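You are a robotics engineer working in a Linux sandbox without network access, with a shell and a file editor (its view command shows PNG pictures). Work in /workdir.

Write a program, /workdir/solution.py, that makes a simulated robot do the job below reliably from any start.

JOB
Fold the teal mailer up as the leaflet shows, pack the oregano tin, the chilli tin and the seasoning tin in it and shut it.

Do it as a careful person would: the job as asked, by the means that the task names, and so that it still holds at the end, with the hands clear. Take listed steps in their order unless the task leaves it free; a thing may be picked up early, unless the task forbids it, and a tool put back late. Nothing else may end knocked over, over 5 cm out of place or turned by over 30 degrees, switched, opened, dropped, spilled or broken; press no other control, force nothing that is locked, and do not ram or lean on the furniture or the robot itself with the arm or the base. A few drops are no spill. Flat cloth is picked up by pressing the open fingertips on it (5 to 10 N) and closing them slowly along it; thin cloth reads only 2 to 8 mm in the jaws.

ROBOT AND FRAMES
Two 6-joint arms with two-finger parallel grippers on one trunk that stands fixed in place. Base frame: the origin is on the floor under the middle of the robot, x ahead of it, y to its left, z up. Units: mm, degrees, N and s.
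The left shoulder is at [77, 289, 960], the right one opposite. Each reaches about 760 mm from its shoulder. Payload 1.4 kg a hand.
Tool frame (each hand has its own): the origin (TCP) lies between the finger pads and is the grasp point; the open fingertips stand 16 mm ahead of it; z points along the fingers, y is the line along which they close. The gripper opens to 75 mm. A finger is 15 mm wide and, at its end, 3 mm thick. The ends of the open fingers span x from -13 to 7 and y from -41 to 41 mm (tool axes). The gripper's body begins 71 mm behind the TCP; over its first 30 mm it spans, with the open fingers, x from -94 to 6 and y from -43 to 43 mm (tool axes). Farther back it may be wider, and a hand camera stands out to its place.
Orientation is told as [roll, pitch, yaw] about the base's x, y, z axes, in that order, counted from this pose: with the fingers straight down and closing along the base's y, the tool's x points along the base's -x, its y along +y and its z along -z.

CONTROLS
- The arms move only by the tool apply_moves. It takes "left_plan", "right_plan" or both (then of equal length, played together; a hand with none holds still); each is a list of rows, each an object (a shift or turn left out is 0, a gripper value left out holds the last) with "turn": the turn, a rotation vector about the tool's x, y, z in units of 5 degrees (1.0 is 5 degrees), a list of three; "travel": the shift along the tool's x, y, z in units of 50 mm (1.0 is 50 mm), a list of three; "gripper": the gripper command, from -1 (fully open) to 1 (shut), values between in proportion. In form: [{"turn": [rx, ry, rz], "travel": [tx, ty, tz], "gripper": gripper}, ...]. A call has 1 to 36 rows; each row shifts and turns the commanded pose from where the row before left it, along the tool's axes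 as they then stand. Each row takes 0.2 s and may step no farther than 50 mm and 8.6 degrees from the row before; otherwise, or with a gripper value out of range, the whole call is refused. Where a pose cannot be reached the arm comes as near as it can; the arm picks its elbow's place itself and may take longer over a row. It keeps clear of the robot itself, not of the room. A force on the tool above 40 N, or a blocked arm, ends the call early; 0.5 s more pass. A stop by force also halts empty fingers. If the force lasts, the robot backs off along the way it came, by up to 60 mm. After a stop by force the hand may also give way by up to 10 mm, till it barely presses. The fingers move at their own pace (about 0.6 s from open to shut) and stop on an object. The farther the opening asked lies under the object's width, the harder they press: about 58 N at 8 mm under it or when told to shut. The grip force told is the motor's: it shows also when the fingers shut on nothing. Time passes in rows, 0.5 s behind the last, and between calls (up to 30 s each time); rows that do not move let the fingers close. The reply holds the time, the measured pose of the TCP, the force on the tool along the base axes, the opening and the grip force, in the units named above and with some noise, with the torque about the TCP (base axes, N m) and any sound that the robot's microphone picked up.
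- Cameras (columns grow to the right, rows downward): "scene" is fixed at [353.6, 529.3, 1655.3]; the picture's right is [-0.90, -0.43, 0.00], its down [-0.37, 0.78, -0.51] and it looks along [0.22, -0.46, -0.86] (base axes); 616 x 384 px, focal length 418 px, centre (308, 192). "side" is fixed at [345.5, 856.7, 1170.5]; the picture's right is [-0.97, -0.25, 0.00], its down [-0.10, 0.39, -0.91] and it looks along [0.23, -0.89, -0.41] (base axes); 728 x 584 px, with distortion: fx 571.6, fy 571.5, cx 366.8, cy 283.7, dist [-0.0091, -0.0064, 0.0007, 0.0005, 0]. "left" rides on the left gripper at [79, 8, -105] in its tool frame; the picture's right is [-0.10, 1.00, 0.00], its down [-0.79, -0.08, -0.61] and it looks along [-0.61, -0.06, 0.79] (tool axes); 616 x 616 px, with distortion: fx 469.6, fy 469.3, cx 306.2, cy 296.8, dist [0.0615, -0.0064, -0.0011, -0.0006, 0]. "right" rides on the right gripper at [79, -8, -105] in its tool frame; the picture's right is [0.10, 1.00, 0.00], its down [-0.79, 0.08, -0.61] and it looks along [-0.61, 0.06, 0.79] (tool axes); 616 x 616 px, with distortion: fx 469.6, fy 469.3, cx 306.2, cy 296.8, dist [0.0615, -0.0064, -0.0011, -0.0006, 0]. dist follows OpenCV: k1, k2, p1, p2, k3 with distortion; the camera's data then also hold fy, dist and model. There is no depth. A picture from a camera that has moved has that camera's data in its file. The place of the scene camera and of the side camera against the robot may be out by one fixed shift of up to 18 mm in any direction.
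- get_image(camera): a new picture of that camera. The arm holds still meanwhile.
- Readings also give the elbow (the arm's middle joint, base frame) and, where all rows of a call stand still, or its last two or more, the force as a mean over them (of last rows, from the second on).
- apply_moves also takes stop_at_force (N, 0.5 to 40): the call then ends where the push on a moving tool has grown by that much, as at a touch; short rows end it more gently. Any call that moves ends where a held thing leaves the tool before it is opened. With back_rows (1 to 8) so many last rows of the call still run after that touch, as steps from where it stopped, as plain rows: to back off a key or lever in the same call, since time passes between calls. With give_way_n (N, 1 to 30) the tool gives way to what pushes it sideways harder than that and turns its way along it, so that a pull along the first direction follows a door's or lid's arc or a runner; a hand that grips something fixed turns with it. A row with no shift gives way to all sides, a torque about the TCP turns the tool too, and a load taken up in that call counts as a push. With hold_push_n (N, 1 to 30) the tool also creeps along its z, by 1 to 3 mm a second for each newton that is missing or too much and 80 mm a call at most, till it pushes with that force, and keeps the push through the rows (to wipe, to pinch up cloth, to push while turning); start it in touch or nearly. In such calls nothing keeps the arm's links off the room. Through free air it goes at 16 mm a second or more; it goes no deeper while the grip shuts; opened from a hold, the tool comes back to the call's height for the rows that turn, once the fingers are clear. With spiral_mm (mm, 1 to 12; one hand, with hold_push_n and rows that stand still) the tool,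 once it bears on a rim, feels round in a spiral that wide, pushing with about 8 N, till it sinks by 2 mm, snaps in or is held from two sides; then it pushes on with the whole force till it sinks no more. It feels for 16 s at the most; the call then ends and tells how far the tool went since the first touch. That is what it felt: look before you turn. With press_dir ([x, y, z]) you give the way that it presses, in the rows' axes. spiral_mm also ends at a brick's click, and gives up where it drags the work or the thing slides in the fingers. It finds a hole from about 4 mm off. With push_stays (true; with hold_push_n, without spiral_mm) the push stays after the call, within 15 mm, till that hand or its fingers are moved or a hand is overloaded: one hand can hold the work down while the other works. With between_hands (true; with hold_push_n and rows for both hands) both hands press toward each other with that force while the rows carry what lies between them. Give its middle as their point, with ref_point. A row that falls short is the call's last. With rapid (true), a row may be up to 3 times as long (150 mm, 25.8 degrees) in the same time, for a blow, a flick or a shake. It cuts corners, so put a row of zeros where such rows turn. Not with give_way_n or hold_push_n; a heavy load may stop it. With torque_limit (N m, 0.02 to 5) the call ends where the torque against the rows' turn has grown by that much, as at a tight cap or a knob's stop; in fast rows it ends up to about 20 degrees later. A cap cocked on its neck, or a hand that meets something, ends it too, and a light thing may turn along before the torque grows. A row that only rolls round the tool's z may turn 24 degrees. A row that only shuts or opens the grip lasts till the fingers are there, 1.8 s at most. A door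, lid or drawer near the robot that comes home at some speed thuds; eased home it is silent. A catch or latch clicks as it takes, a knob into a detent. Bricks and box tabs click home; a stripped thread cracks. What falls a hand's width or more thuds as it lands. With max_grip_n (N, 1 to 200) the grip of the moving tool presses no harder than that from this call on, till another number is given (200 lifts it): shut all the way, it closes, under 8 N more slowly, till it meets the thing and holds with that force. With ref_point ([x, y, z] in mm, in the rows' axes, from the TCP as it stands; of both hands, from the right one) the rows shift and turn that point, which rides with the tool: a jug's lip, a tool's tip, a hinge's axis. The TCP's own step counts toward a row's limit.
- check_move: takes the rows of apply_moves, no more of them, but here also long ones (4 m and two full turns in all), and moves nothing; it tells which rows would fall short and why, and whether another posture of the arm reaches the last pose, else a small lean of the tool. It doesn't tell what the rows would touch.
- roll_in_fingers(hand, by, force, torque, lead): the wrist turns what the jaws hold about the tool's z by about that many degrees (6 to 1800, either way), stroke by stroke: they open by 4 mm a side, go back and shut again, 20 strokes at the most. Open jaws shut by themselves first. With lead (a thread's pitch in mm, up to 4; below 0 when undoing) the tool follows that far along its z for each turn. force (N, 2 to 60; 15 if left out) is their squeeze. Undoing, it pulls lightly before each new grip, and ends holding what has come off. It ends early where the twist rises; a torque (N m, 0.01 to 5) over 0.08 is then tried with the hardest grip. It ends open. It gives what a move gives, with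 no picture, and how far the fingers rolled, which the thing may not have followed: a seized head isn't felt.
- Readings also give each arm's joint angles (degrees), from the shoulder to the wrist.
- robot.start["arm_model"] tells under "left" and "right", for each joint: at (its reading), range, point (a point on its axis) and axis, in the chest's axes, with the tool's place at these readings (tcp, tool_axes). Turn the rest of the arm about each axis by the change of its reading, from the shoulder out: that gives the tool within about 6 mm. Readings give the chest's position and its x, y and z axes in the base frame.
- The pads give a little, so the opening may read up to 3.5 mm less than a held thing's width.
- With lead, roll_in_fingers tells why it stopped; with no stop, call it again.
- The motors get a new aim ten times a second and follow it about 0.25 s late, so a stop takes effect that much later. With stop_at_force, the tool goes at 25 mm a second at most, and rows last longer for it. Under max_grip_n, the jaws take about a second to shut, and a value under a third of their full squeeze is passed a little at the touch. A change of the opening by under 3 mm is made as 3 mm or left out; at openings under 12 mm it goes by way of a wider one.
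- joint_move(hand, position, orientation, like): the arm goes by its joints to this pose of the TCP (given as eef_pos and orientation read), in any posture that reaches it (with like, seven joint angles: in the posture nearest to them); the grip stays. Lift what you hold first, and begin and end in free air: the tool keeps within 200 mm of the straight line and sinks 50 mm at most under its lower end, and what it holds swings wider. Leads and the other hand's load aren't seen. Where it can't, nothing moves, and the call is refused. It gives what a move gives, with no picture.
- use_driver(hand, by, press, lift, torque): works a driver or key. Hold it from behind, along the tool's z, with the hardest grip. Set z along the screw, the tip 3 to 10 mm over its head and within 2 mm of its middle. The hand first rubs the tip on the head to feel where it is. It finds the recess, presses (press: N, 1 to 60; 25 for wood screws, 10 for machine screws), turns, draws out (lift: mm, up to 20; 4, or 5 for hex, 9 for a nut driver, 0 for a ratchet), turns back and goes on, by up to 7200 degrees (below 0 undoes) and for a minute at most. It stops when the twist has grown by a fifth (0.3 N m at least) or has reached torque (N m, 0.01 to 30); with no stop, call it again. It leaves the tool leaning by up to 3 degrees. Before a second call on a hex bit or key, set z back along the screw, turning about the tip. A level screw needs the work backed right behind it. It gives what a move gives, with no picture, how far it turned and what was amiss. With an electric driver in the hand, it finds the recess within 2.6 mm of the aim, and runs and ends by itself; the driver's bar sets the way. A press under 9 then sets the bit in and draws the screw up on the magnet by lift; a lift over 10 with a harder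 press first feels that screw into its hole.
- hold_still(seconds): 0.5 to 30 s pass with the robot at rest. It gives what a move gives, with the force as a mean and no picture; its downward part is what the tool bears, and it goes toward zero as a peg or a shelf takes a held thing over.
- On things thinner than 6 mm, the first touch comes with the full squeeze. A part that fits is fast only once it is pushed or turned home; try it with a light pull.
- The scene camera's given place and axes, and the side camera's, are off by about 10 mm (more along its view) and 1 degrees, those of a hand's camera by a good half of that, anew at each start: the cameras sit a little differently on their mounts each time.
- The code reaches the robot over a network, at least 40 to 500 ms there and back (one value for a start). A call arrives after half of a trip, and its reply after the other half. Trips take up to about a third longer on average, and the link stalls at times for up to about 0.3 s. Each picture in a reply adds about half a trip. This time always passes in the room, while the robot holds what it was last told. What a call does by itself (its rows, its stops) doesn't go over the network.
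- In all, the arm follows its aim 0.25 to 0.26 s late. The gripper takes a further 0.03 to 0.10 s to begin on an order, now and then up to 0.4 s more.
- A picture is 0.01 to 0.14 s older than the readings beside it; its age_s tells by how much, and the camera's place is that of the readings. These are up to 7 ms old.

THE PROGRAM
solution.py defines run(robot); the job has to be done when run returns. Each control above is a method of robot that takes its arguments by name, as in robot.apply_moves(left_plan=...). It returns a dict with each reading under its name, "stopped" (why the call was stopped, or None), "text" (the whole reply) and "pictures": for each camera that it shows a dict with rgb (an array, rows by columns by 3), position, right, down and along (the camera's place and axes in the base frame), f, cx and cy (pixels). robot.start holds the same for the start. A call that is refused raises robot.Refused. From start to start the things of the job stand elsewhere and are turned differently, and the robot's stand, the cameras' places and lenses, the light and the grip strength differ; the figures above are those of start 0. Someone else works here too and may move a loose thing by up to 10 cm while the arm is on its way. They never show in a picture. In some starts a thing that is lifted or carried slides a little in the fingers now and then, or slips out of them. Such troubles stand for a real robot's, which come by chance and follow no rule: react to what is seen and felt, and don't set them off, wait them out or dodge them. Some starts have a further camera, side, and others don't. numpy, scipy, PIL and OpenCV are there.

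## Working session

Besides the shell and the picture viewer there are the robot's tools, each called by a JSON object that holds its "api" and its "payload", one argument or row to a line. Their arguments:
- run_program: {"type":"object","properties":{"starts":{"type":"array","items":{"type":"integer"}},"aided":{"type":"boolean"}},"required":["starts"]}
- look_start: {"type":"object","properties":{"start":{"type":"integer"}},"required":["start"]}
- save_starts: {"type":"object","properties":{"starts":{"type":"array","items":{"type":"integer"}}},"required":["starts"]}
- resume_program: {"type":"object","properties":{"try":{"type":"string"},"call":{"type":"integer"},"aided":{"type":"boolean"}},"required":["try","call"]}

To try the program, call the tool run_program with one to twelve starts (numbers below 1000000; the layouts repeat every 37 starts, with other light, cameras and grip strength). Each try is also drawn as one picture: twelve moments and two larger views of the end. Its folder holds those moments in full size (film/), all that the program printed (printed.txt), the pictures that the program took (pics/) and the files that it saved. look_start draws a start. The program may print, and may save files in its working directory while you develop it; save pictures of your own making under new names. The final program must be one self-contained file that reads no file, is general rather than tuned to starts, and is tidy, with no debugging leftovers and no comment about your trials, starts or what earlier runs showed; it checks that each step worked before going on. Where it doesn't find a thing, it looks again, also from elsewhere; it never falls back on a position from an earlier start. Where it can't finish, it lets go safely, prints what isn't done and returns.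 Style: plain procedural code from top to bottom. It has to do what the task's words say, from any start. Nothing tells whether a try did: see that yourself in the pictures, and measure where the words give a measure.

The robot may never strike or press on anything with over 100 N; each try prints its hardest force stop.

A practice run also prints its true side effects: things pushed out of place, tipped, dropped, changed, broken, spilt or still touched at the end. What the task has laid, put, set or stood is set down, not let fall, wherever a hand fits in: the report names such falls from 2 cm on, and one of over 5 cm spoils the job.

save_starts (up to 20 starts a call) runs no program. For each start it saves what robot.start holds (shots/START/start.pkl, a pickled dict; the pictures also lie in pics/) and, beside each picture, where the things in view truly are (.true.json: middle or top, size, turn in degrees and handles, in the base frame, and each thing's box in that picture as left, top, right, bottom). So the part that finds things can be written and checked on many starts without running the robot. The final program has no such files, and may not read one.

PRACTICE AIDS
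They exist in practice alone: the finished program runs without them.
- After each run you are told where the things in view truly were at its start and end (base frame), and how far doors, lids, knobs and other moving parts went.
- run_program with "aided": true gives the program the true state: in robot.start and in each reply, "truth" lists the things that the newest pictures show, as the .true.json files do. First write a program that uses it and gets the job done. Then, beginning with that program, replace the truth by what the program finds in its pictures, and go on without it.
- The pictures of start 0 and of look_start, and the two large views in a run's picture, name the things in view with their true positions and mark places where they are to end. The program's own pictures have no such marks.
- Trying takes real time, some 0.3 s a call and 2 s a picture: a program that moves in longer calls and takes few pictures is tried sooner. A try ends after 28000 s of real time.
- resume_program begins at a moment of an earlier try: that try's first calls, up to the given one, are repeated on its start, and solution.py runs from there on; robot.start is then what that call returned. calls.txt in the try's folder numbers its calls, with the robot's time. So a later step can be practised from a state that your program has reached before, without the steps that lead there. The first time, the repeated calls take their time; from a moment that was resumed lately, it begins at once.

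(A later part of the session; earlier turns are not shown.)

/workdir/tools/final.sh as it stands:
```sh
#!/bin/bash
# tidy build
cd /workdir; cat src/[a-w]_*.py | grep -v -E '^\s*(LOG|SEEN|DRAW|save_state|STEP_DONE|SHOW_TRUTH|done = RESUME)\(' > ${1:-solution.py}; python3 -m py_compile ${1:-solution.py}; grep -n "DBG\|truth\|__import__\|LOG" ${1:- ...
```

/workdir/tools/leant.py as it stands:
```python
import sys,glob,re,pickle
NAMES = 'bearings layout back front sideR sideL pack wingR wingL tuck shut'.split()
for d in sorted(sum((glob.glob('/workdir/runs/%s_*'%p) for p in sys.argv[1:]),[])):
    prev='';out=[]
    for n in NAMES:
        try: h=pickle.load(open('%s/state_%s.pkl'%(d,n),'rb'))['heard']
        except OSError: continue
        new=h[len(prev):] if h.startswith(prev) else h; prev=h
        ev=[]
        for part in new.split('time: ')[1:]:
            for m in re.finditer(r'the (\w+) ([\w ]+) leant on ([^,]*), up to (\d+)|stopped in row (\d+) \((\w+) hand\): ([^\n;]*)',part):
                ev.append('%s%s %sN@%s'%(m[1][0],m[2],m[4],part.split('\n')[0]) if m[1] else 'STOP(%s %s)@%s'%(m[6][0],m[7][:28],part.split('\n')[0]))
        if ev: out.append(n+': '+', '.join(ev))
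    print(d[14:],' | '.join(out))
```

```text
truly, parts that move: teal mailer right front ear turns from 90 (shut) to 0 (open) degrees: -0 at the start, -19.8 to 151.2 on the way, 89.5 at the end; teal mailer right outer wall turns from 90 (shut) to 0 (open) degrees: -0 at the start, -0 to 90.4 on the way, 89.6 at the end; teal mailer front wall turns from 90 (shut) to 0 (open) degrees: 0 at the start, 0 to 143.4 on the way, 89.3 at the end; teal mailer right wall top turns from 90 (shut) to 0 (open) degrees: 0 at the start, 0 to 98 on the way, 84.8 at the end; teal mailer right inner wall turns from 90 (shut) to 0 (open) degrees: 0 at the start, 0 to 111.8 on the way, 94.5 at the end; teal mailer right back ear turns from 90 (shut) to 0 (open) degrees: 0 at the start, -24 to 145 on the way, 89.5 at the end; teal mailer back wall turns from 90 (shut) to 0 (open) degrees: -0 at the start, -0 to 145 on the way, 91.1 at the end; teal mailer left front ear turns from 90 (shut) to 0 (open) degrees: -0 at the start, -19.8 to 154.1 on the way, 89.5 at the end
The mailer is folded, packed and shut.

start 204: the program ran to its end; ended at 1629 s after 649 calls; force stops 0; side effects: none; picture: runs/084_start204/film.png
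truly, at the start (base frame, mm): teal mailer middle [375.0, 60.0, 741.0], turned -120.0 degrees; oregano tin middle [396.0, -201.0, 753.0], turned -126.0 degrees; teal mailer inside top [379.0, 58.0, 743.0], turned -120.0 degrees; chilli tin middle [453.0, -254.0, 753.0], turned -143.0 degrees; seasoning tin middle [511.0, -306.0, 753.0], turned -129.0 degrees; teal mailer right front ear middle [237.0, 1.0, 741.0], turned to -0.0 degrees (shut 90.0, open 0.0); teal mailer front wall middle [298.0, 106.0, 741.0], turned to 0.0 degrees (shut 90.0, open 0.0); teal mailer right outer wall middle [309.0, -52.0, 741.0], turned to -0.0 degrees (shut 90.0, open 0.0); teal mailer right wall top middle [292.0, -82.0, 741.0], turned to 0.0 degrees (shut 90.0, open 0.0); teal mailer right inner wall middle [274.0, -112.0, 741.0], turned to 0.0 degrees (shut 90.0, open 0.0); teal mailer right back ear middle [391.0, -90.0, 741.0], turned to 0.0 degrees (shut 90.0, open 0.0); teal mailer back wall middle [453.0, 14.0, 741.0], turned to -0.0 degrees (shut 90.0, open 0.0); teal mailer left front ear middle [360.0, 210.0, 741.0], turned to -0.0 degrees (shut 90.0, open 0.0); teal mailer left outer wall middle [441.0, 172.0, 741.0], turned to -0.0 degrees (shut 90.0, open 0.0); teal mailer left wall top middle [459.0, 202.0, 741.0], turned to 0.0 degrees (shut 90.0, open 0.0); teal mailer left back ear middle [514.0, 119.0, 741.0], turned to 0.0 degrees (shut 90.0, open 0.0)
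truly, at the end (base frame, mm): teal mailer middle [396.0, 109.0, 741.0], turned -69.0 degrees; oregano tin middle [391.0, 158.0, 752.0], turned -123.0 degrees; teal mailer inside top [400.0, 110.0, 743.0], turned -69.0 degrees; chilli tin middle [430.0, 67.0, 752.0], turned -123.0 degrees; seasoning tin middle [386.0, 101.0, 752.0], turned -106.0 degrees; narrow packing tray middle [453.0, -254.0, 745.0], turned -133.0 degrees; teal mailer left wall top middle [362.0, 197.0, 805.0], turned to 81.3 degrees (shut 90.0, open 0.0); teal mailer left outer wall middle [360.0, 200.0, 773.0], turned to 89.6 degrees (shut 90.0, open 0.0); teal mailer left back ear middle [391.0, 209.0, 771.0], turned to 89.5 degrees (shut 90.0, open 0.0); teal mailer left inner wall middle [363.0, 194.0, 775.0], turned to 98.0 degrees (shut 90.0, open 0.0); teal mailer left lid wing middle [365.0, 190.0, 779.0], turned to 91.0 degrees (shut 90.0, open 0.0); teal mailer left front ear middle [331.0, 185.0, 772.0], turned to 89.5 degrees (shut 90.0, open 0.0); letter p block middle [532.0, 683.0, 753.0], turned -98.0 degrees; letter r block middle [594.0, 655.0, 753.0], turned -176.0 degrees; letter z block middle [532.0, 747.0, 753.0], turned -170.0 degrees; teal mailer lid middle [397.0, 109.0, 802.0], turned to 91.1 degrees (shut 90.0, open 0.0)
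truly, parts that move: teal mailer right front ear turns from 90 (shut) to 0 (open) degrees: -0 at the start, -27.9 to 151.9 on the way, 89.5 at the end; teal mailer front wall turns from 90 (shut) to 0 (open) degrees: 0 at the start, 0 to 146.8 on the way, 89.2 at the end; teal mailer right outer wall turns from 90 (shut) to 0 (open) degrees: -0 at the start, -0 to 90.4 on the way, 89.6 at the end; teal mailer right wall top turns from 90 (shut) to 0 (open) degrees: 0 at the start, -0.1 to 98 on the way, 85.7 at the end; teal mailer right inner wall turns from 90 (shut) to 0 (open) degrees: 0 at the start, 0 to 106.4 on the way, 93.6 at the end; teal mailer right back ear turns from 90 (shut) to 0 (open) degrees: 0 at the start, -9.4 to 148.1 on the way, 89.5 at the end; teal mailer back wall turns from 90 (shut) to 0 (open) degrees: -0 at the start, -0 to 144.1 on the way, 91.2 at the end; teal mailer left front ear turns from 90 (shut) to 0 (open) degrees: -0 at the start, -27.9 to 151.4 on the way, 89.5 at the end
The mailer is folded, packed and shut.

start 206: the program ran to its end; ended at 1615 s after 690 calls; force stops 0; side effects: none; picture: runs/084_start206/film.png
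truly, at the start (base frame, mm): teal mailer middle [364.0, 181.0, 741.0], turned -133.0 degrees; oregano tin middle [305.0, -105.0, 753.0], turned -105.0 degrees; teal mailer inside top [367.0, 178.0, 743.0], turned -133.0 degrees; chilli tin middle [377.0, -135.0, 753.0], turned -122.0 degrees; seasoning tin middle [449.0, -164.0, 753.0], turned -108.0 degrees; teal mailer right outer wall middle [275.0, 86.0, 741.0], turned to -0.0 degrees (shut 90.0, open 0.0); narrow packing tray middle [377.0, -135.0, 745.0], turned -112.0 degrees; teal mailer right wall top middle [251.0, 61.0, 741.0], turned to 0.0 degrees (shut 90.0, open 0.0); teal mailer right front ear middle [216.0, 154.0, 741.0], turned to -0.0 degrees (shut 90.0, open 0.0); teal mailer right back ear middle [346.0, 32.0, 741.0], turned to 0.0 degrees (shut 90.0, open 0.0); teal mailer front wall middle [298.0, 243.0, 741.0], turned to 0.0 degrees (shut 90.0, open 0.0); teal mailer right lid wing middle [420.0, -22.0, 741.0], turned to 0.0 degrees (shut 90.0, open 0.0); teal mailer back wall middle [430.0, 119.0, 741.0], turned to -0.0 degrees (shut 90.0, open 0.0); teal mailer right inner wall middle [228.0, 36.0, 741.0], turned to 0.0 degrees (shut 90.0, open 0.0); teal mailer lid middle [495.0, 59.0, 741.0], turned to -0.0 degrees (shut 90.0, open 0.0); teal mailer left outer wall middle [453.0, 276.0, 741.0], turned to -0.0 degrees (shut 90.0, open 0.0)
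truly, at the end (base frame, mm): teal mailer middle [393.0, 91.0, 741.0], turned -75.0 degrees; oregano tin middle [395.0, 139.0, 752.0], turned -156.0 degrees; teal mailer inside top [397.0, 92.0, 743.0], turned -75.0 degrees; chilli tin middle [418.0, 52.0, 752.0], turned -138.0 degrees; seasoning tin middle [379.0, 84.0, 752.0], turned -110.0 degrees; teal mailer left wall top middle [369.0, 183.0, 805.0], turned to 84.3 degrees (shut 90.0, open 0.0); narrow packing tray middle [377.0, -135.0, 745.0], turned -112.0 degrees; teal mailer left outer wall middle [368.0, 186.0, 773.0], turned to 89.6 degrees (shut 90.0, open 0.0); teal mailer left back ear middle [400.0, 191.0, 771.0], turned to 89.5 degrees (shut 90.0, open 0.0); teal mailer left inner wall middle [370.0, 179.0, 774.0], turned to 95.0 degrees (shut 90.0, open 0.0); teal mailer left front ear middle [337.0, 174.0, 772.0], turned to 89.5 degrees (shut 90.0, open 0.0); teal mailer left lid wing middle [372.0, 175.0, 779.0], turned to 89.1 degrees (shut 90.0, open 0.0); letter p block middle [482.0, 783.0, 753.0], turned -98.0 degrees; letter r block middle [544.0, 755.0, 753.0], turned -176.0 degrees; teal mailer lid middle [394.0, 91.0, 802.0], turned to 91.3 degrees (shut 90.0, open 0.0); teal mailer back wall middle [450.0, 106.0, 773.0], turned to 91.0 degrees (shut 90.0, open 0.0)
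truly, parts that move: teal mailer right outer wall turns from 90 (shut) to 0 (open) degrees: -0 at the start, -0 to 90.4 on the way, 89.6 at the end; teal mailer right wall top turns from 90 (shut) to 0 (open) degrees: 0 at the start, 0 to 98.7 on the way, 82.2 at the end; teal mailer right front ear turns from 90 (shut) to 0 (open) degrees: -0 at the start, -27.9 to 150.3 on the way, 89.5 at the end; teal mailer right back ear turns from 90 (shut) to 0 (open) degrees: 0 at the start, -22.2 to 147 on the way, 89.5 at the end; teal mailer front wall turns from 90 (shut) to 0 (open) degrees: 0 at the start, -0.1 to 146.9 on the way, 89.3 at the end; teal mailer right lid wing turns from 90 (shut) to 0 (open) degrees: 0 at the start, 0 to 151.3 on the way, 89.1 at the end; teal mailer back wall turns from 90 (shut) to 0 (open) degrees: -0 at the start, -0 to 144.3 on the way, 91 at the end; teal mailer right inner wall turns from 90 (shut) to 0 (open) degrees: 0 at the start, 0 to 111.3 on the way, 97.1 at the end
The mailer is folded, packed and shut.

start 207: the program ran to its end; ended at 1857 s after 654 calls; force stops 1, the hardest at 40 N; side effects: none; picture: runs/084_start207/film.png
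truly, at the start (base frame, mm): teal mailer middle [459.0, 67.0, 741.0], turned -123.0 degrees; oregano tin middle [740.0, -209.0, 753.0], turned 132.0 degrees; teal mailer inside top [462.0, 65.0, 743.0], turned -123.0 degrees; chilli tin middle [676.0, -253.0, 753.0], turned 115.0 degrees; seasoning tin middle [612.0, -298.0, 753.0], turned 129.0 degrees; teal mailer front wall middle [383.0, 116.0, 741.0], turned to 0.0 degrees (shut 90.0, open 0.0); teal mailer right front ear middle [318.0, 14.0, 741.0], turned to -0.0 degrees (shut 90.0, open 0.0); teal mailer right inner wall middle [350.0, -100.0, 741.0], turned to 0.0 degrees (shut 90.0, open 0.0); teal mailer right wall top middle [369.0, -71.0, 741.0], turned to 0.0 degrees (shut 90.0, open 0.0); teal mailer right outer wall middle [388.0, -42.0, 741.0], turned to -0.0 degrees (shut 90.0, open 0.0); teal mailer right back ear middle [468.0, -83.0, 741.0], turned to 0.0 degrees (shut 90.0, open 0.0); teal mailer left front ear middle [451.0, 217.0, 741.0], turned to -0.0 degrees (shut 90.0, open 0.0); teal mailer right lid wing middle [550.0, -124.0, 741.0], turned to 0.0 degrees (shut 90.0, open 0.0); teal mailer left outer wall middle [530.0, 176.0, 741.0], turned to -0.0 degrees (shut 90.0, open 0.0); teal mailer back wall middle [535.0, 17.0, 741.0], turned to -0.0 degrees (shut 90.0, open 0.0); teal mailer left wall top middle [549.0, 205.0, 741.0], turned to 0.0 degrees (shut 90.0, open 0.0)
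truly, at the end (base frame, mm): teal mailer middle [393.0, 74.0, 741.0], turned -75.0 degrees; oregano tin middle [396.0, 121.0, 752.0], turned 132.0 degrees; teal mailer inside top [397.0, 75.0, 743.0], turned -75.0 degrees; chilli tin middle [415.0, 30.0, 752.0], turned 117.0 degrees; seasoning tin middle [378.0, 69.0, 752.0], turned 145.0 degrees; teal mailer left wall top middle [369.0, 166.0, 805.0], turned to 81.9 degrees (shut 90.0, open 0.0); teal mailer left outer wall middle [368.0, 169.0, 773.0], turned to 89.6 degrees (shut 90.0, open 0.0); teal mailer left back ear middle [400.0, 174.0, 771.0], turned to 89.5 degrees (shut 90.0, open 0.0); teal mailer left inner wall middle [370.0, 162.0, 774.0], turned to 97.3 degrees (shut 90.0, open 0.0); teal mailer left front ear middle [337.0, 157.0, 772.0], turned to 89.6 degrees (shut 90.0, open 0.0); teal mailer left lid wing middle [372.0, 158.0, 779.0], turned to 90.0 degrees (shut 90.0, open 0.0); teal mailer right front ear middle [385.0, -27.0, 772.0], turned to 89.5 degrees (shut 90.0, open 0.0); teal mailer right wall top middle [417.0, -19.0, 805.0], turned to 81.4 degrees (shut 90.0, open 0.0); letter p block middle [632.0, 683.0, 753.0], turned -98.0 degrees; teal mailer right outer wall middle [418.0, -22.0, 773.0], turned to 89.6 degrees (shut 90.0, open 0.0); teal mailer right inner wall middle [416.0, -15.0, 775.0], turned to 97.8 degrees (shut 90.0, open 0.0)
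truly, parts that move: teal mailer front wall turns from 90 (shut) to 0 (open) degrees: 0 at the start, -0.1 to 144.9 on the way, 89.3 at the end; teal mailer right front ear turns from 90 (shut) to 0 (open) degrees: -0 at the start, -23.8 to 149.5 on the way, 89.5 at the end; teal mailer right inner wall turns from 90 (shut) to 0 (open) degrees: 0 at the start, 0 to 110.7 on the way, 97.8 at the end; teal mailer right wall top turns from 90 (shut) to 0 (open) degrees: 0 at the start, 0 to 98.2 on the way, 81.4 at the end; teal mailer right outer wall turns from 90 (shut) to 0 (open) degrees: -0 at the start, -0 to 90.4 on the way, 89.6 at the end; teal mailer right back ear turns from 90 (shut) to 0 (open) degrees: 0 at the start, -10 to 143.3 on the way, 89.5 at the end; teal mailer left front ear turns from 90 (shut) to 0 (open) degrees: -0 at the start, -23.8 to 171.4 on the way, 89.6 at the end; teal mailer right lid wing turns from 90 (shut) to 0 (open) degrees: 0 at the start, 0 to 152.5 on the way, 89.1 at the end
The mailer is folded, packed and shut.

start 209: the program ran to its end; ended at 1565 s after 640 calls; force stops 0; side effects: none; picture: runs/084_start209/film.png
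truly, at the start (base frame, mm): teal mailer middle [409.0, 164.0, 741.0], turned -90.0 degrees; oregano tin middle [675.0, -79.0, 753.0], turned 114.0 degrees; teal mailer inside top [413.0, 164.0, 743.0], turned -90.0 degrees; chilli tin middle [600.0, -101.0, 753.0], turned 97.0 degrees; seasoning tin middle [525.0, -123.0, 753.0], turned 111.0 degrees; teal mailer front wall middle [319.0, 164.0, 741.0], turned to 0.0 degrees (shut 90.0, open 0.0); teal mailer left front ear middle [320.0, 285.0, 741.0], turned to -0.0 degrees (shut 90.0, open 0.0); teal mailer left outer wall middle [409.0, 294.0, 741.0], turned to -0.0 degrees (shut 90.0, open 0.0); teal mailer left wall top middle [409.0, 329.0, 741.0], turned to 0.0 degrees (shut 90.0, open 0.0); teal mailer right front ear middle [321.0, 42.0, 741.0], turned to -0.0 degrees (shut 90.0, open 0.0); teal mailer back wall middle [500.0, 164.0, 741.0], turned to -0.0 degrees (shut 90.0, open 0.0); teal mailer right outer wall middle [410.0, 34.0, 741.0], turned to -0.0 degrees (shut 90.0, open 0.0); teal mailer left back ear middle [498.0, 286.0, 741.0], turned to 0.0 degrees (shut 90.0, open 0.0); teal mailer left inner wall middle [408.0, 363.0, 741.0], turned to 0.0 degrees (shut 90.0, open 0.0); teal mailer right inner wall middle [410.0, -35.0, 741.0], turned to 0.0 degrees (shut 90.0, open 0.0); teal mailer right wall top middle [410.0, -1.0, 741.0], turned to 0.0 degrees (shut 90.0, open 0.0)
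truly, at the end (base frame, mm): teal mailer middle [407.0, 78.0, 741.0], turned -68.0 degrees; oregano tin middle [421.0, 134.0, 752.0], turned 107.0 degrees; teal mailer inside top [411.0, 79.0, 743.0], turned -68.0 degrees; chilli tin middle [441.0, 45.0, 752.0], turned 102.0 degrees; seasoning tin middle [394.0, 67.0, 752.0], turned 114.0 degrees; teal mailer left wall top middle [372.0, 166.0, 805.0], turned to 86.6 degrees (shut 90.0, open 0.0); teal mailer left outer wall middle [370.0, 169.0, 773.0], turned to 89.6 degrees (shut 90.0, open 0.0); teal mailer left back ear middle [402.0, 178.0, 771.0], turned to 89.5 degrees (shut 90.0, open 0.0); teal mailer left inner wall middle [373.0, 163.0, 774.0], turned to 92.8 degrees (shut 90.0, open 0.0); teal mailer left lid wing middle [375.0, 159.0, 779.0], turned to 89.1 degrees (shut 90.0, open 0.0); teal mailer left front ear middle [341.0, 154.0, 772.0], turned to 89.5 degrees (shut 90.0, open 0.0); teal mailer right front ear middle [412.0, -23.0, 772.0], turned to 89.5 degrees (shut 90.0, open 0.0); teal mailer lid middle [408.0, 78.0, 802.0], turned to 91.3 degrees (shut 90.0, open 0.0); teal mailer right wall top middle [443.0, -10.0, 805.0], turned to 86.0 degrees (shut 90.0, open 0.0); teal mailer back wall middle [461.0, 100.0, 773.0], turned to 91.0 degrees (shut 90.0, open 0.0); teal mailer right outer wall middle [444.0, -13.0, 773.0], turned to 89.6 degrees (shut 90.0, open 0.0)
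truly, parts that move: teal mailer front wall turns from 90 (shut) to 0 (open) degrees: 0 at the start, 0 to 143.8 on the way, 89.3 at the end; teal mailer left front ear turns from 90 (shut) to 0 (open) degrees: -0 at the start, -20.8 to 153.9 on the way, 89.5 at the end; teal mailer left outer wall turns from 90 (shut) to 0 (open) degrees: -0 at the start, -0 to 90.5 on the way, 89.6 at the end; teal mailer left wall top turns from 90 (shut) to 0 (open) degrees: 0 at the start, 0 to 99.6 on the way, 86.6 at the end; teal mailer right front ear turns from 90 (shut) to 0 (open) degrees: -0 at the start, -20.8 to 150.4 on the way, 89.5 at the end; teal mailer back wall turns from 90 (shut) to 0 (open) degrees: -0 at the start, -0 to 145.8 on the way, 91 at the end; teal mailer right outer wall turns from 90 (shut) to 0 (open) degrees: -0 at the start, -0 to 90.4 on the way, 89.6 at the end; teal mailer left back ear turns from 90 (shut) to 0 (open) degrees: 0 at the start, -26.3 to 153.1 on the way, 89.5 at the end
The mailer is folded, packed and shut.

start 215: the program ran to its end; ended at 1664 s after 693 calls; force stops 0; side effects: none; picture: runs/084_start215/film.png
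truly, at the start (base frame, mm): teal mailer middle [459.0, 199.0, 741.0], turned -61.0 degrees; oregano tin middle [338.0, -179.0, 753.0], turned -68.0 degrees; teal mailer inside top [463.0, 201.0, 743.0], turned -61.0 degrees; chilli tin middle [413.0, -159.0, 753.0], turned -85.0 degrees; seasoning tin middle [489.0, -140.0, 753.0], turned -71.0 degrees; teal mailer front wall middle [380.0, 156.0, 741.0], turned to 0.0 degrees (shut 90.0, open 0.0); teal mailer left front ear middle [323.0, 262.0, 741.0], turned to -0.0 degrees (shut 90.0, open 0.0); teal mailer right front ear middle [440.0, 50.0, 741.0], turned to -0.0 degrees (shut 90.0, open 0.0); teal mailer left outer wall middle [396.0, 313.0, 741.0], turned to -0.0 degrees (shut 90.0, open 0.0); teal mailer left wall top middle [379.0, 344.0, 741.0], turned to 0.0 degrees (shut 90.0, open 0.0); teal mailer left inner wall middle [363.0, 374.0, 741.0], turned to 0.0 degrees (shut 90.0, open 0.0); teal mailer right outer wall middle [522.0, 86.0, 741.0], turned to -0.0 degrees (shut 90.0, open 0.0); teal mailer back wall middle [539.0, 243.0, 741.0], turned to -0.0 degrees (shut 90.0, open 0.0); teal mailer right wall top middle [539.0, 55.0, 741.0], turned to 0.0 degrees (shut 90.0, open 0.0); teal mailer left back ear middle [479.0, 349.0, 741.0], turned to 0.0 degrees (shut 90.0, open 0.0); teal mailer right inner wall middle [556.0, 25.0, 741.0], turned to 0.0 degrees (shut 90.0, open 0.0)
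truly, at the end (base frame, mm): teal mailer middle [370.0, 105.0, 741.0], turned -68.0 degrees; oregano tin middle [362.0, 155.0, 752.0], turned -95.0 degrees; teal mailer inside top [374.0, 107.0, 743.0], turned -68.0 degrees; chilli tin middle [399.0, 69.0, 752.0], turned -89.0 degrees; seasoning tin middle [352.0, 97.0, 752.0], turned -67.0 degrees; teal mailer left wall top middle [334.0, 193.0, 805.0], turned to 82.1 degrees (shut 90.0, open 0.0); teal mailer left back ear middle [364.0, 205.0, 771.0], turned to 89.5 degrees (shut 90.0, open 0.0); teal mailer left outer wall middle [333.0, 196.0, 773.0], turned to 89.6 degrees (shut 90.0, open 0.0); narrow packing tray middle [413.0, -159.0, 745.0], turned -75.0 degrees; teal mailer left inner wall middle [335.0, 190.0, 774.0], turned to 97.2 degrees (shut 90.0, open 0.0); teal mailer left lid wing middle [338.0, 186.0, 779.0], turned to 90.5 degrees (shut 90.0, open 0.0); teal mailer left front ear middle [303.0, 181.0, 772.0], turned to 89.5 degrees (shut 90.0, open 0.0); teal mailer lid middle [370.0, 105.0, 802.0], turned to 91.2 degrees (shut 90.0, open 0.0); teal mailer back wall middle [424.0, 127.0, 773.0], turned to 91.1 degrees (shut 90.0, open 0.0); teal mailer tuck flap middle [318.0, 84.0, 772.0], turned to 88.4 degrees (shut 90.0, open 0.0); teal mailer front wall middle [315.0, 83.0, 773.0], turned to 89.3 degrees (shut 90.0, open 0.0)
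truly, parts that move: teal mailer front wall turns from 90 (shut) to 0 (open) degrees: 0 at the start, 0 to 146.7 on the way, 89.3 at the end; teal mailer left front ear turns from 90 (shut) to 0 (open) degrees: -0 at the start, -27.9 to 170.6 on the way, 89.5 at the end; teal mailer right front ear turns from 90 (shut) to 0 (open) degrees: -0 at the start, -27.9 to 150.7 on the way, 89.5 at the end; teal mailer left outer wall turns from 90 (shut) to 0 (open) degrees: -0 at the start, -0 to 90.4 on the way, 89.6 at the end; teal mailer left wall top turns from 90 (shut) to 0 (open) degrees: 0 at the start, 0 to 99.2 on the way, 82.1 at the end; teal mailer left inner wall turns from 90 (shut) to 0 (open) degrees: 0 at the start, 0 to 110.5 on the way, 97.2 at the end; teal mailer right outer wall turns from 90 (shut) to 0 (open) degrees: -0 at the start, -0 to 90.4 on the way, 89.6 at the end; teal mailer back wall turns from 90 (shut) to 0 (open) degrees: -0 at the start, -0 to 145.4 on the way, 91.1 at the end
Setback in rolling the left side wall over its ears: the mailer does not look as it should.
The mailer is folded, packed and shut.

start 226: the program ran to its end; ended at 1746 s after 645 calls; force stops 0; side effects: none; picture: runs/084_start226/film.png
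truly, at the start (base frame, mm): teal mailer middle [411.0, 110.0, 741.0], turned -91.0 degrees; oregano tin middle [463.0, -213.0, 753.0], turned -61.0 degrees; teal mailer inside top [415.0, 110.0, 743.0], turned -91.0 degrees; chilli tin middle [536.0, -185.0, 753.0], turned -78.0 degrees; seasoning tin middle [608.0, -156.0, 753.0], turned -64.0 degrees; teal mailer front wall middle [321.0, 111.0, 741.0], turned to 0.0 degrees (shut 90.0, open 0.0); teal mailer left front ear middle [323.0, 232.0, 741.0], turned to -0.0 degrees (shut 90.0, open 0.0); teal mailer right front ear middle [321.0, -11.0, 741.0], turned to -0.0 degrees (shut 90.0, open 0.0); teal mailer left outer wall middle [413.0, 240.0, 741.0], turned to -0.0 degrees (shut 90.0, open 0.0); teal mailer right outer wall middle [410.0, -20.0, 741.0], turned to -0.0 degrees (shut 90.0, open 0.0); teal mailer left wall top middle [413.0, 274.0, 741.0], turned to 0.0 degrees (shut 90.0, open 0.0); teal mailer back wall middle [502.0, 109.0, 741.0], turned to -0.0 degrees (shut 90.0, open 0.0); teal mailer right wall top middle [409.0, -55.0, 741.0], turned to 0.0 degrees (shut 90.0, open 0.0); teal mailer left inner wall middle [414.0, 309.0, 741.0], turned to 0.0 degrees (shut 90.0, open 0.0); teal mailer left back ear middle [502.0, 230.0, 741.0], turned to 0.0 degrees (shut 90.0, open 0.0); teal mailer right inner wall middle [409.0, -90.0, 741.0], turned to 0.0 degrees (shut 90.0, open 0.0)
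truly, at the end (base frame, mm): teal mailer middle [383.0, 93.0, 741.0], turned -61.0 degrees; oregano tin middle [375.0, 143.0, 752.0], turned -46.0 degrees; teal mailer inside top [386.0, 95.0, 743.0], turned -61.0 degrees; chilli tin middle [417.0, 59.0, 752.0], turned -61.0 degrees; seasoning tin middle [369.0, 84.0, 752.0], turned -48.0 degrees; teal mailer left wall top middle [336.0, 176.0, 805.0], turned to 81.3 degrees (shut 90.0, open 0.0); teal mailer left back ear middle [364.0, 192.0, 771.0], turned to 89.5 degrees (shut 90.0, open 0.0); teal mailer left outer wall middle [335.0, 179.0, 773.0], turned to 89.6 degrees (shut 90.0, open 0.0); teal mailer left inner wall middle [338.0, 173.0, 775.0], turned to 98.0 degrees (shut 90.0, open 0.0); teal mailer left lid wing middle [341.0, 170.0, 779.0], turned to 89.2 degrees (shut 90.0, open 0.0); teal mailer left front ear middle [307.0, 160.0, 772.0], turned to 89.5 degrees (shut 90.0, open 0.0); narrow packing tray middle [536.0, -185.0, 745.0], turned -68.0 degrees; teal mailer back wall middle [434.0, 122.0, 773.0], turned to 91.2 degrees (shut 90.0, open 0.0); teal mailer lid middle [383.0, 93.0, 802.0], turned to 91.1 degrees (shut 90.0, open 0.0); letter p block middle [632.0, 683.0, 753.0], turned -98.0 degrees; teal mailer right front ear middle [400.0, -6.0, 772.0], turned to 89.5 degrees (shut 90.0, open 0.0)
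truly, parts that move: teal mailer front wall turns from 90 (shut) to 0 (open) degrees: 0 at the start, 0 to 147 on the way, 89.2 at the end; teal mailer left front ear turns from 90 (shut) to 0 (open) degrees: -0 at the start, -27.9 to 159.3 on the way, 89.5 at the end; teal mailer right front ear turns from 90 (shut) to 0 (open) degrees: -0 at the start, -27.9 to 147.7 on the way, 89.5 at the end; teal mailer left outer wall turns from 90 (shut) to 0 (open) degrees: -0 at the start, -0 to 90.4 on the way, 89.6 at the end; teal mailer right outer wall turns from 90 (shut) to 0 (open) degrees: -0 at the start, -0 to 90.4 on the way, 89.6 at the end; teal mailer left wall top turns from 90 (shut) to 0 (open) degrees: 0 at the start, 0 to 98.4 on the way, 81.3 at the end; teal mailer back wall turns from 90 (shut) to 0 (open) degrees: -0 at the start, -0 to 146.8 on the way, 91.2 at the end; teal mailer right wall top turns from 90 (shut) to 0 (open) degrees: 0 at the start, 0 to 99.3 on the way, 91.1 at the end
The mailer is folded, packed and shut.

start 229: the program ran to its end; ended at 1679 s after 655 calls; force stops 0; side effects: none; picture: runs/084_start229/film.png
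truly, at the start (base frame, mm): teal mailer middle [470.0, 218.0, 741.0], turned -95.0 degrees; oregano tin middle [489.0, -177.0, 753.0], turned 88.0 degrees; teal mailer inside top [474.0, 218.0, 743.0], turned -95.0 degrees; chilli tin middle [412.0, -164.0, 753.0], turned 71.0 degrees; seasoning tin middle [335.0, -151.0, 753.0], turned 85.0 degrees; narrow packing tray middle [412.0, -164.0, 745.0], turned 81.0 degrees; teal mailer right front ear middle [370.0, 106.0, 741.0], turned to -0.0 degrees (shut 90.0, open 0.0); teal mailer right inner wall middle [452.0, 20.0, 741.0], turned to 0.0 degrees (shut 90.0, open 0.0); teal mailer front wall middle [380.0, 226.0, 741.0], turned to 0.0 degrees (shut 90.0, open 0.0); teal mailer right wall top middle [455.0, 54.0, 741.0], turned to 0.0 degrees (shut 90.0, open 0.0); teal mailer right outer wall middle [458.0, 89.0, 741.0], turned to -0.0 degrees (shut 90.0, open 0.0); teal mailer left front ear middle [392.0, 347.0, 741.0], turned to -0.0 degrees (shut 90.0, open 0.0); teal mailer right back ear middle [548.0, 90.0, 741.0], turned to 0.0 degrees (shut 90.0, open 0.0); teal mailer back wall middle [560.0, 210.0, 741.0], turned to -0.0 degrees (shut 90.0, open 0.0); teal mailer left outer wall middle [481.0, 348.0, 741.0], turned to -0.0 degrees (shut 90.0, open 0.0); teal mailer left wall top middle [484.0, 383.0, 741.0], turned to 0.0 degrees (shut 90.0, open 0.0)
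truly, at the end (base frame, mm): teal mailer middle [398.0, 61.0, 741.0], turned -68.0 degrees; oregano tin middle [393.0, 110.0, 752.0], turned 95.0 degrees; teal mailer inside top [402.0, 63.0, 743.0], turned -68.0 degrees; chilli tin middle [430.0, 28.0, 752.0], turned 69.0 degrees; seasoning tin middle [382.0, 53.0, 752.0], turned 54.0 degrees; narrow packing tray middle [412.0, -164.0, 745.0], turned 81.0 degrees; teal mailer left wall top middle [362.0, 149.0, 805.0], turned to 86.3 degrees (shut 90.0, open 0.0); teal mailer left back ear middle [391.0, 161.0, 771.0], turned to 89.5 degrees (shut 90.0, open 0.0); teal mailer left outer wall middle [360.0, 152.0, 773.0], turned to 89.6 degrees (shut 90.0, open 0.0); teal mailer left inner wall middle [363.0, 146.0, 774.0], turned to 93.1 degrees (shut 90.0, open 0.0); teal mailer left lid wing middle [365.0, 142.0, 779.0], turned to 89.1 degrees (shut 90.0, open 0.0); teal mailer left front ear middle [331.0, 136.0, 772.0], turned to 89.5 degrees (shut 90.0, open 0.0); teal mailer right front ear middle [404.0, -39.0, 772.0], turned to 89.5 degrees (shut 90.0, open 0.0); teal mailer right wall top middle [434.0, -27.0, 804.0], turned to 92.3 degrees (shut 90.0, open 0.0); teal mailer right outer wall middle [436.0, -30.0, 773.0], turned to 89.6 degrees (shut 90.0, open 0.0); teal mailer right inner wall middle [433.0, -23.0, 773.0], turned to 87.0 degrees (shut 90.0, open 0.0)
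truly, parts that move: teal mailer right front ear turns from 90 (shut) to 0 (open) degrees: -0 at the start, -19.1 to 151.3 on the way, 89.5 at the end; teal mailer right inner wall turns from 90 (shut) to 0 (open) degrees: 0 at the start, 0 to 110.3 on the way, 87 at the end; teal mailer front wall turns from 90 (shut) to 0 (open) degrees: 0 at the start, 0 to 143.2 on the way, 89.2 at the end; teal mailer right wall top turns from 90 (shut) to 0 (open) degrees: 0 at the start, 0 to 99 on the way, 92.3 at the end; teal mailer right outer wall turns from 90 (shut) to 0 (open) degrees: -0 at the start, -0 to 90.4 on the way, 89.6 at the end; teal mailer left front ear turns from 90 (shut) to 0 (open) degrees: -0 at the start, -19.1 to 150.1 on the way, 89.5 at the end; teal mailer right back ear turns from 90 (shut) to 0 (open) degrees: 0 at the start, -11.2 to 144 on the way, 89.5 at the end; teal mailer back wall turns from 90 (shut) to 0 (open) degrees: -0 at the start, -0 to 147 on the way, 91.2 at the end
The mailer is folded, packed and shut.
```

```bash
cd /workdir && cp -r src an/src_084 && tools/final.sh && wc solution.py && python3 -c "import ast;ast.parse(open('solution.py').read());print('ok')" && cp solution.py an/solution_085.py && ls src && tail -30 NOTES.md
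```

```text
(no output)
```

```bash
cd /workdir && python3 tools/leant.py 084; cat tools/l.sh; ls runs/084_start215 runs/084_start207
```

```text
084_start188 back: rforearm 4N@337.3 | sideR: STOP(r the held thing left the tool)@726.4 | sideL: STOP(l the held thing left the tool)@958.5
084_start202 sideL: STOP(l the held thing left the tool)@1090.7, lforearm 16N@1104.2, STOP(l the arm was blocked)@1104.2 | shut: STOP(l the held thing left the tool)@1626.4, STOP(l the held thing left the tool)@1631.0
084_start203 sideR: STOP(r the held thing left the tool)@1077.4, STOP(r the held thing left the tool)@1079.1 | sideL: STOP(l the held thing left the tool)@1345.5, STOP(l the held thing left the tool)@1347.7 | wingL: STOP(l the held thing left the tool)@1841.3, STOP(l the held thing left the tool)@1843.0 | shut: STOP(l the held thing left the tool)@1980.5, STOP(l the held thing left the tool)@1989.9
084_start204 sideR: STOP(r the held thing left the tool)@779.2 | shut: STOP(l the held thing left the tool)@1581.8
084_start206 sideR: STOP(r the held thing left the tool)@783.8, STOP(r the held thing left the tool)@785.2 | sideL: STOP(l the held thing left the tool)@1013.3, STOP(l the held thing left the tool)@1014.7 | wingL: STOP(l the held thing left the tool)@1434.3 | shut: STOP(l the held thing left the tool)@1568.6
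084_start207 sideR: STOP(r the held thing left the tool)@841.6, STOP(r the held thing left the tool)@843.6 | sideL: STOP(l the held thing left the tool)@1092.0, STOP(l the held thing left the tool)@1093.8, lforearm 9N@1118.0 | pack: STOP(r the force on the tool passed)@1246.7 | shut: STOP(l the held thing left the tool)@1794.2
084_start209 sideR: STOP(r the held thing left the tool)@700.9 | sideL: STOP(l the held thing left the tool)@923.6 | shut: STOP(l the held thing left the tool)@1515.6
084_start215 sideR: STOP(r the held thing left the tool)@765.7 | sideL: STOP(l the held thing left the tool)@1065.4 | shut: STOP(l the held thing left the tool)@1609.9, STOP(l the held thing left the tool)@1614.7
084_start226 sideR: STOP(r the held thing left the tool)@791.8, STOP(r the held thing left the tool)@793.7 | sideL: STOP(l the held thing left the tool)@1023.6, STOP(l the held thing left the tool)@1025.4 | wingL: STOP(l the held thing left the tool)@1435.5
084_start229 sideR: STOP(r the held thing left the tool)@791.7 | sideL: STOP(l the held thing left the tool)@1041.6 | shut: STOP(l the held thing left the tool)@1620.9
#!/bin/bash
# usage: l.sh RUN [from-stage] [to-stage] -- log without moves ; L=1 keeps the moves
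d=$(ls -d /workdir/runs/$1* | head -1); a=${2:+/===== $2\$/}; b=${3:+/===== $3\$/}
sed -n "${a:-1},${b:-\$}p" $d/log.txt | if [ -n "$L" ]; then grep -v 'STATE'; else grep -v '^#[0-9]* t[0-9]\|   aim\| pic \|STATE\|   fly.* lack [0-2] '; fi | sed 's/ sd \[[^]]*\]//; s/  */ /g' | cut -c1-${W:-200}
runs/084_start207:
calls.txt
film
film.png
fit_058_0.jpg
fit_074_0.jpg
fit_078_0.jpg
fit_084_0.jpg
fit_088_0.jpg
fit_092_0.jpg
fit_096_0.jpg
fit_101_0.jpg
fit_105_0.jpg
fit_109_0.jpg
fit_113_0.jpg
fit_120_0.jpg
fit_120_1.jpg
fit_143_0.jpg
fit_143_1.jpg
fit_149_0.jpg
fit_177_0.jpg
fit_177_1.jpg
fit_179_0.jpg
fit_188_0.jpg
fit_188_1.jpg
fit_207_0.jpg
fit_207_1.jpg
fit_215_0.jpg
fit_215_1.jpg
fit_234_0.jpg
fit_234_1.jpg
fit_248_0.jpg
fit_248_1.jpg
fit_256_0.jpg
fit_256_1.jpg
fit_263_0.jpg
fit_263_1.jpg
fit_270_0.jpg
fit_270_1.jpg
fit_325_0.jpg
fit_325_1.jpg
fit_327_0.jpg
fit_327_1.jpg
fit_329_0.jpg
fit_329_1.jpg
fit_337_0.jpg
fit_337_1.jpg
fit_356_0.jpg
fit_356_1.jpg
fit_370_0.jpg
fit_370_1.jpg
fit_406_0.jpg
fit_406_1.jpg
fit_413_0.jpg
fit_413_1.jpg
fit_452_0.jpg
fit_460_0.jpg
fit_474_0.jpg
fit_482_0.jpg
fit_494_0.jpg
fit_502_0.jpg
fit_508_0.jpg
fit_508_1.jpg
fit_510_0.jpg
fit_515_0.jpg
fit_515_1.jpg
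fit_524_0.jpg
fit_524_1.jpg
fit_526_0.jpg
fit_526_1.jpg
fit_548_0.jpg
fit_548_1.jpg
fit_556_0.jpg
fit_556_1.jpg
fit_565_0.jpg
fit_565_1.jpg
fit_587_0.jpg
fit_587_1.jpg
fit_596_0.jpg
fit_596_1.jpg
fit_604_0.jpg
fit_604_1.jpg
fit_611_0.jpg
fit_611_1.jpg
fit_625_0.jpg
fit_653_0.jpg
fit_653_1.jpg
log.txt
look_058.pkl
look_074.pkl
look_078.pkl
look_084.pkl
look_088.pkl
look_092.pkl
look_096.pkl
look_101.pkl
look_105.pkl
look_109.pkl
look_113.pkl
look_120.pkl
look_143.pkl
look_149.pkl
look_177.pkl
look_179.pkl
look_188.pkl
look_207.pkl
look_215.pkl
look_234.pkl
look_248.pkl
look_256.pkl
look_263.pkl
look_270.pkl
look_325.pkl
look_327.pkl
look_329.pkl
look_337.pkl
look_356.pkl
look_370.pkl
look_406.pkl
look_413.pkl
look_452.pkl
look_460.pkl
look_474.pkl
look_482.pkl
look_494.pkl
look_502.pkl
look_508.pkl
look_510.pkl
look_515.pkl
look_524.pkl
look_526.pkl
look_548.pkl
look_556.pkl
look_565.pkl
look_587.pkl
look_596.pkl
look_604.pkl
look_611.pkl
look_625.pkl
look_653.pkl
map.png
pics
printed.txt
solution.py
state_back.pkl
state_bearings.pkl
state_front.pkl
state_layout.pkl
state_n.pkl
state_pack.pkl
state_shut.pkl
state_sideL.pkl
state_sideR.pkl
state_tuck.pkl
state_wingL.pkl
state_wingR.pkl
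trace.pkl

runs/084_start215:
calls.txt
film
film.png
fit_058_0.jpg
fit_074_0.jpg
fit_078_0.jpg
fit_082_0.jpg
fit_086_0.jpg
fit_090_0.jpg
fit_095_0.jpg
fit_099_0.jpg
fit_103_0.jpg
fit_110_0.jpg
fit_110_1.jpg
fit_133_0.jpg
fit_133_1.jpg
fit_139_0.jpg
fit_167_0.jpg
fit_167_1.jpg
fit_194_0.jpg
fit_194_1.jpg
fit_196_0.jpg
fit_205_0.jpg
fit_205_1.jpg
fit_224_0.jpg
fit_224_1.jpg
fit_232_0.jpg
fit_232_1.jpg
fit_251_0.jpg
fit_251_1.jpg
fit_259_0.jpg
fit_259_1.jpg
fit_273_0.jpg
fit_273_1.jpg
fit_281_0.jpg
fit_281_1.jpg
fit_288_0.jpg
fit_288_1.jpg
fit_295_0.jpg
fit_295_1.jpg
fit_335_0.jpg
fit_335_1.jpg
fit_358_0.jpg
fit_358_1.jpg
fit_360_0.jpg
fit_360_1.jpg
fit_362_0.jpg
fit_362_1.jpg
fit_364_0.jpg
fit_364_1.jpg
fit_373_0.jpg
fit_373_1.jpg
fit_376_0.jpg
fit_385_0.jpg
fit_385_1.jpg
fit_404_0.jpg
fit_404_1.jpg
fit_412_0.jpg
fit_412_1.jpg
fit_426_0.jpg
fit_426_1.jpg
fit_462_0.jpg
fit_462_1.jpg
fit_469_0.jpg
fit_469_1.jpg
fit_480_0.jpg
fit_488_0.jpg
fit_499_0.jpg
fit_507_0.jpg
fit_519_0.jpg
fit_527_0.jpg
fit_533_0.jpg
fit_533_1.jpg
fit_535_0.jpg
fit_540_0.jpg
fit_540_1.jpg
fit_548_0.jpg
fit_548_1.jpg
fit_557_0.jpg
fit_557_1.jpg
fit_579_0.jpg
fit_579_1.jpg
fit_587_0.jpg
fit_587_1.jpg
fit_596_0.jpg
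fit_596_1.jpg
fit_604_0.jpg
fit_604_1.jpg
fit_626_0.jpg
fit_626_1.jpg
fit_635_0.jpg
fit_635_1.jpg
fit_643_0.jpg
fit_643_1.jpg
fit_650_0.jpg
fit_650_1.jpg
fit_664_0.jpg
fit_692_0.jpg
fit_692_1.jpg
log.txt
look_058.pkl
look_074.pkl
look_078.pkl
look_082.pkl
look_086.pkl
look_090.pkl
look_095.pkl
look_099.pkl
look_103.pkl
look_110.pkl
look_133.pkl
look_139.pkl
look_167.pkl
look_194.pkl
look_196.pkl
look_205.pkl
look_224.pkl
look_232.pkl
look_251.pkl
look_259.pkl
look_273.pkl
look_281.pkl
look_288.pkl
look_295.pkl
look_335.pkl
look_358.pkl
look_360.pkl
look_362.pkl
look_364.pkl
look_373.pkl
look_376.pkl
look_385.pkl
look_404.pkl
look_412.pkl
look_426.pkl
look_462.pkl
look_469.pkl
look_480.pkl
look_488.pkl
look_499.pkl
look_507.pkl
look_519.pkl
look_527.pkl
look_533.pkl
look_535.pkl
look_540.pkl
look_548.pkl
look_557.pkl
look_579.pkl
look_587.pkl
look_596.pkl
look_604.pkl
look_626.pkl
look_635.pkl
look_643.pkl
look_650.pkl
look_664.pkl
look_692.pkl
map.png
pics
printed.txt
solution.py
state_back.pkl
state_bearings.pkl
state_front.pkl
state_layout.pkl
state_n.pkl
state_pack.pkl
state_shut.pkl
state_sideL.pkl
state_sideR.pkl
state_tuck.pkl
state_wingL.pkl
state_wingR.pkl
trace.pkl
```

```bash
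cd /workdir; cat tools/final.sh; tools/final.sh; wc solution.py; python3 -c "import ast;ast.parse(open('solution.py').read());print('ok')"; cp solution.py an/solution_085.py; wc src/*; ls an/src_084
```

```text
#!/bin/bash
# tidy build
cd /workdir; cat src/[a-w]_*.py | grep -v -E '^\s*(LOG|SEEN|DRAW|save_state|STEP_DONE|SHOW_TRUTH|done = RESUME)\(' > ${1:-solution.py}; python3 -m py_compile ${1:-solution.py}; grep -n "DBG\|truth\|__import__\|LOG" ${1:-solution.py}
  2170  15373 108352 solution.py
ok
   175    987   6116 src/a_base.py
   316   2635  17616 src/b_vision.py
   445   3368  23762 src/c_motion.py
   264   1832  13958 src/d_place.py
   208   1562  11007 src/e_fold.py
   330   2360  16782 src/f_sides.py
   172   1027   7492 src/g_tins.py
   203   1479  10611 src/h_lid.py
    80    298   2720 src/i_job.py
   120   1044   7912 src/x_debug.py
  2313  16592 117976 total
a_base.py
b_vision.py
c_motion.py
d_place.py
e_fold.py
f_sides.py
g_tins.py
h_lid.py
i_job.py
x_debug.py
```

```bash
cd /workdir; L=1 W=220 tools/l.sh 084_start207 pack wingR | grep -n -B22 -A22 'force on the tool passed'
```

```text
23-grasp oregano tin [ 731. -209. 757.] [186] [42] -12.2
24-#418 t1185 R[260.4 261.1 65.3] F[-1. -7. 3.] w0.0 g43 | 
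25-#419 t1191 R[260.7 228.5 73. ] F[-1. 3. -2.] w0.0 g43 | 
26-#420 t1195 R[287. 167.7 209.7] F[ -3. -12. -3.] w0.0 g43 | 
27-#421 tin oregano tin [ 728. -209.] 0.76 true None
28-grasp oregano tin [ 728. -209. 757.] [186] [42] -8.5
29-#422 t1200 R[259.6 257.8 65.8] F[ 0. -10. 3.] w0.0 g43 | 
30-#423 t1206 R[261.3 226. 73.1] F[-0. 5. -2.] w0.0 g44 | 
31-#424 t1210 R[287.9 165.5 213.7] F[2. 9. 2.] w0.0 g43 | 
32-#425 tin oregano tin [ 727. -209.] 0.76 true None
33-grasp oregano tin [ 727. -209. 757.] [186] [42] -7.3
34-#426 t1214 R[259.2 257.5 64.7] F[0. 4. 1.] w0.0 g43 | 
35-#427 t1220 R[262.2 224. 71.1] F[ 0. 1. -2.] w0.0 g43 | 
36-#428 t1224 R[288.7 164.6 211.6] F[-1. -2. -1.] w0.0 g43 | 
37-#429 tin oregano tin [ 726. -209.] 0.76 true None
38-grasp oregano tin [ 726. -209. 757.] [186] [42] -6.1
39-#430 t1229 R[260.2 255.8 65.7] F[ 1. -10. 2.] w0.0 g43 | 
40-#431 t1235 R[262.7 223.6 72.2] F[ 0. 1. -2.] w0.0 g43 | 
41-#432 t1238 R[288.5 163.2 210.5] F[ 0. -1. -1.] w0.0 g43 | 
42-#433 tin oregano tin [ 724. -210.] 0.75 true None
43-grasp oregano tin [ 724. -210. 757.] [186] [42] -3.4
44-#434 t1243 R[261.2 253.1 63.7] F[ 0. -8. 2.] w0.0 g44 | 
45:#435 t1247 R[260.6 223.2 9.3] F[ 0. -6. 2.] w0.0 g0 | stopped in row 16 (right hand): the force on the tool passed its limit at 40 N (the readings are from after the stop); the commanded pose is now the measured one
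46-#436 t1251 R[292.5 161.5 207.9] F[ -3. -10. -2.] w0.0 g0 | 
47-#437 tin oregano tin [ 723. -209.] 0.77 true None
48-grasp oregano tin [ 723. -209. 757.] [186] [42] -2.4
49-#438 t1255 R[265.7 252.2 63. ] F[-0. 1. 2.] w0.0 g0 | 
50-#439 t1261 R[266.1 219. 69.9] F[-0. 0. -2.] w0.0 g0 | 
51-#440 t1265 R[297.1 154.3 253.4] F[1. 3. 0.] w0.0 g0 | 
52-#441 tin oregano tin [ 694. -210.] 0.80 true None
53-grasp oregano tin [ 694. -210. 757.] [192] [42] 12.0
54-#442 t1272 R[267.6 200. 85.7] F[0. 4. 0.] w64.4 g0 | 
55-#443 tin oregano tin [ 692. -208.] 0.82 true None
56-#444 t1274 R[263.9 208.7 36.6] F[ 1. -7. 1.] w64.4 g0 | 
57-#445 tin oregano tin [ 693. -209.] 0.72 true None
58-#446 t1276 R[261.5 226.3 24.6] F[ 2. -14. 2.] w64.4 g0 | 
59-#447 t1277 R[260.7 228.1 27.3] F[ 1. -16. 2.] w64.4 g0 | 
60-#448 t1279 R[260.5 227.4 9. ] F[ 1. -14. 2.] w64.4 g0 | 
61-#449 t1282 R[260.9 226.8 6.3] F[ 1. -1. -0.] w45.8 g26 | 
62-#450 t1284 R[260.9 225.9 42.5] F[-1. 15. -1.] w45.8 g26 | 
63- fly right size 100 lack 0 ends [24.7 18.6] ['hover', 'put_tin', 'pack']
64-#451 t1291 R[-43.7 15.4 93.9] F[ 8. -8. -1.] w45.8 g26 | 
65-#452 look 36/48 m0 [-0. 2.7 -0.3] lid=1(1.8) | 
66-#453 t1294 R[-44.1 15. 35.9] F[-2. 2. 1.] w45.8 g25 | 
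67-#454 t1296 R[-47.1 17.8 32.4] F[ 6. -4. 1.] w45.8 g26 | 
```

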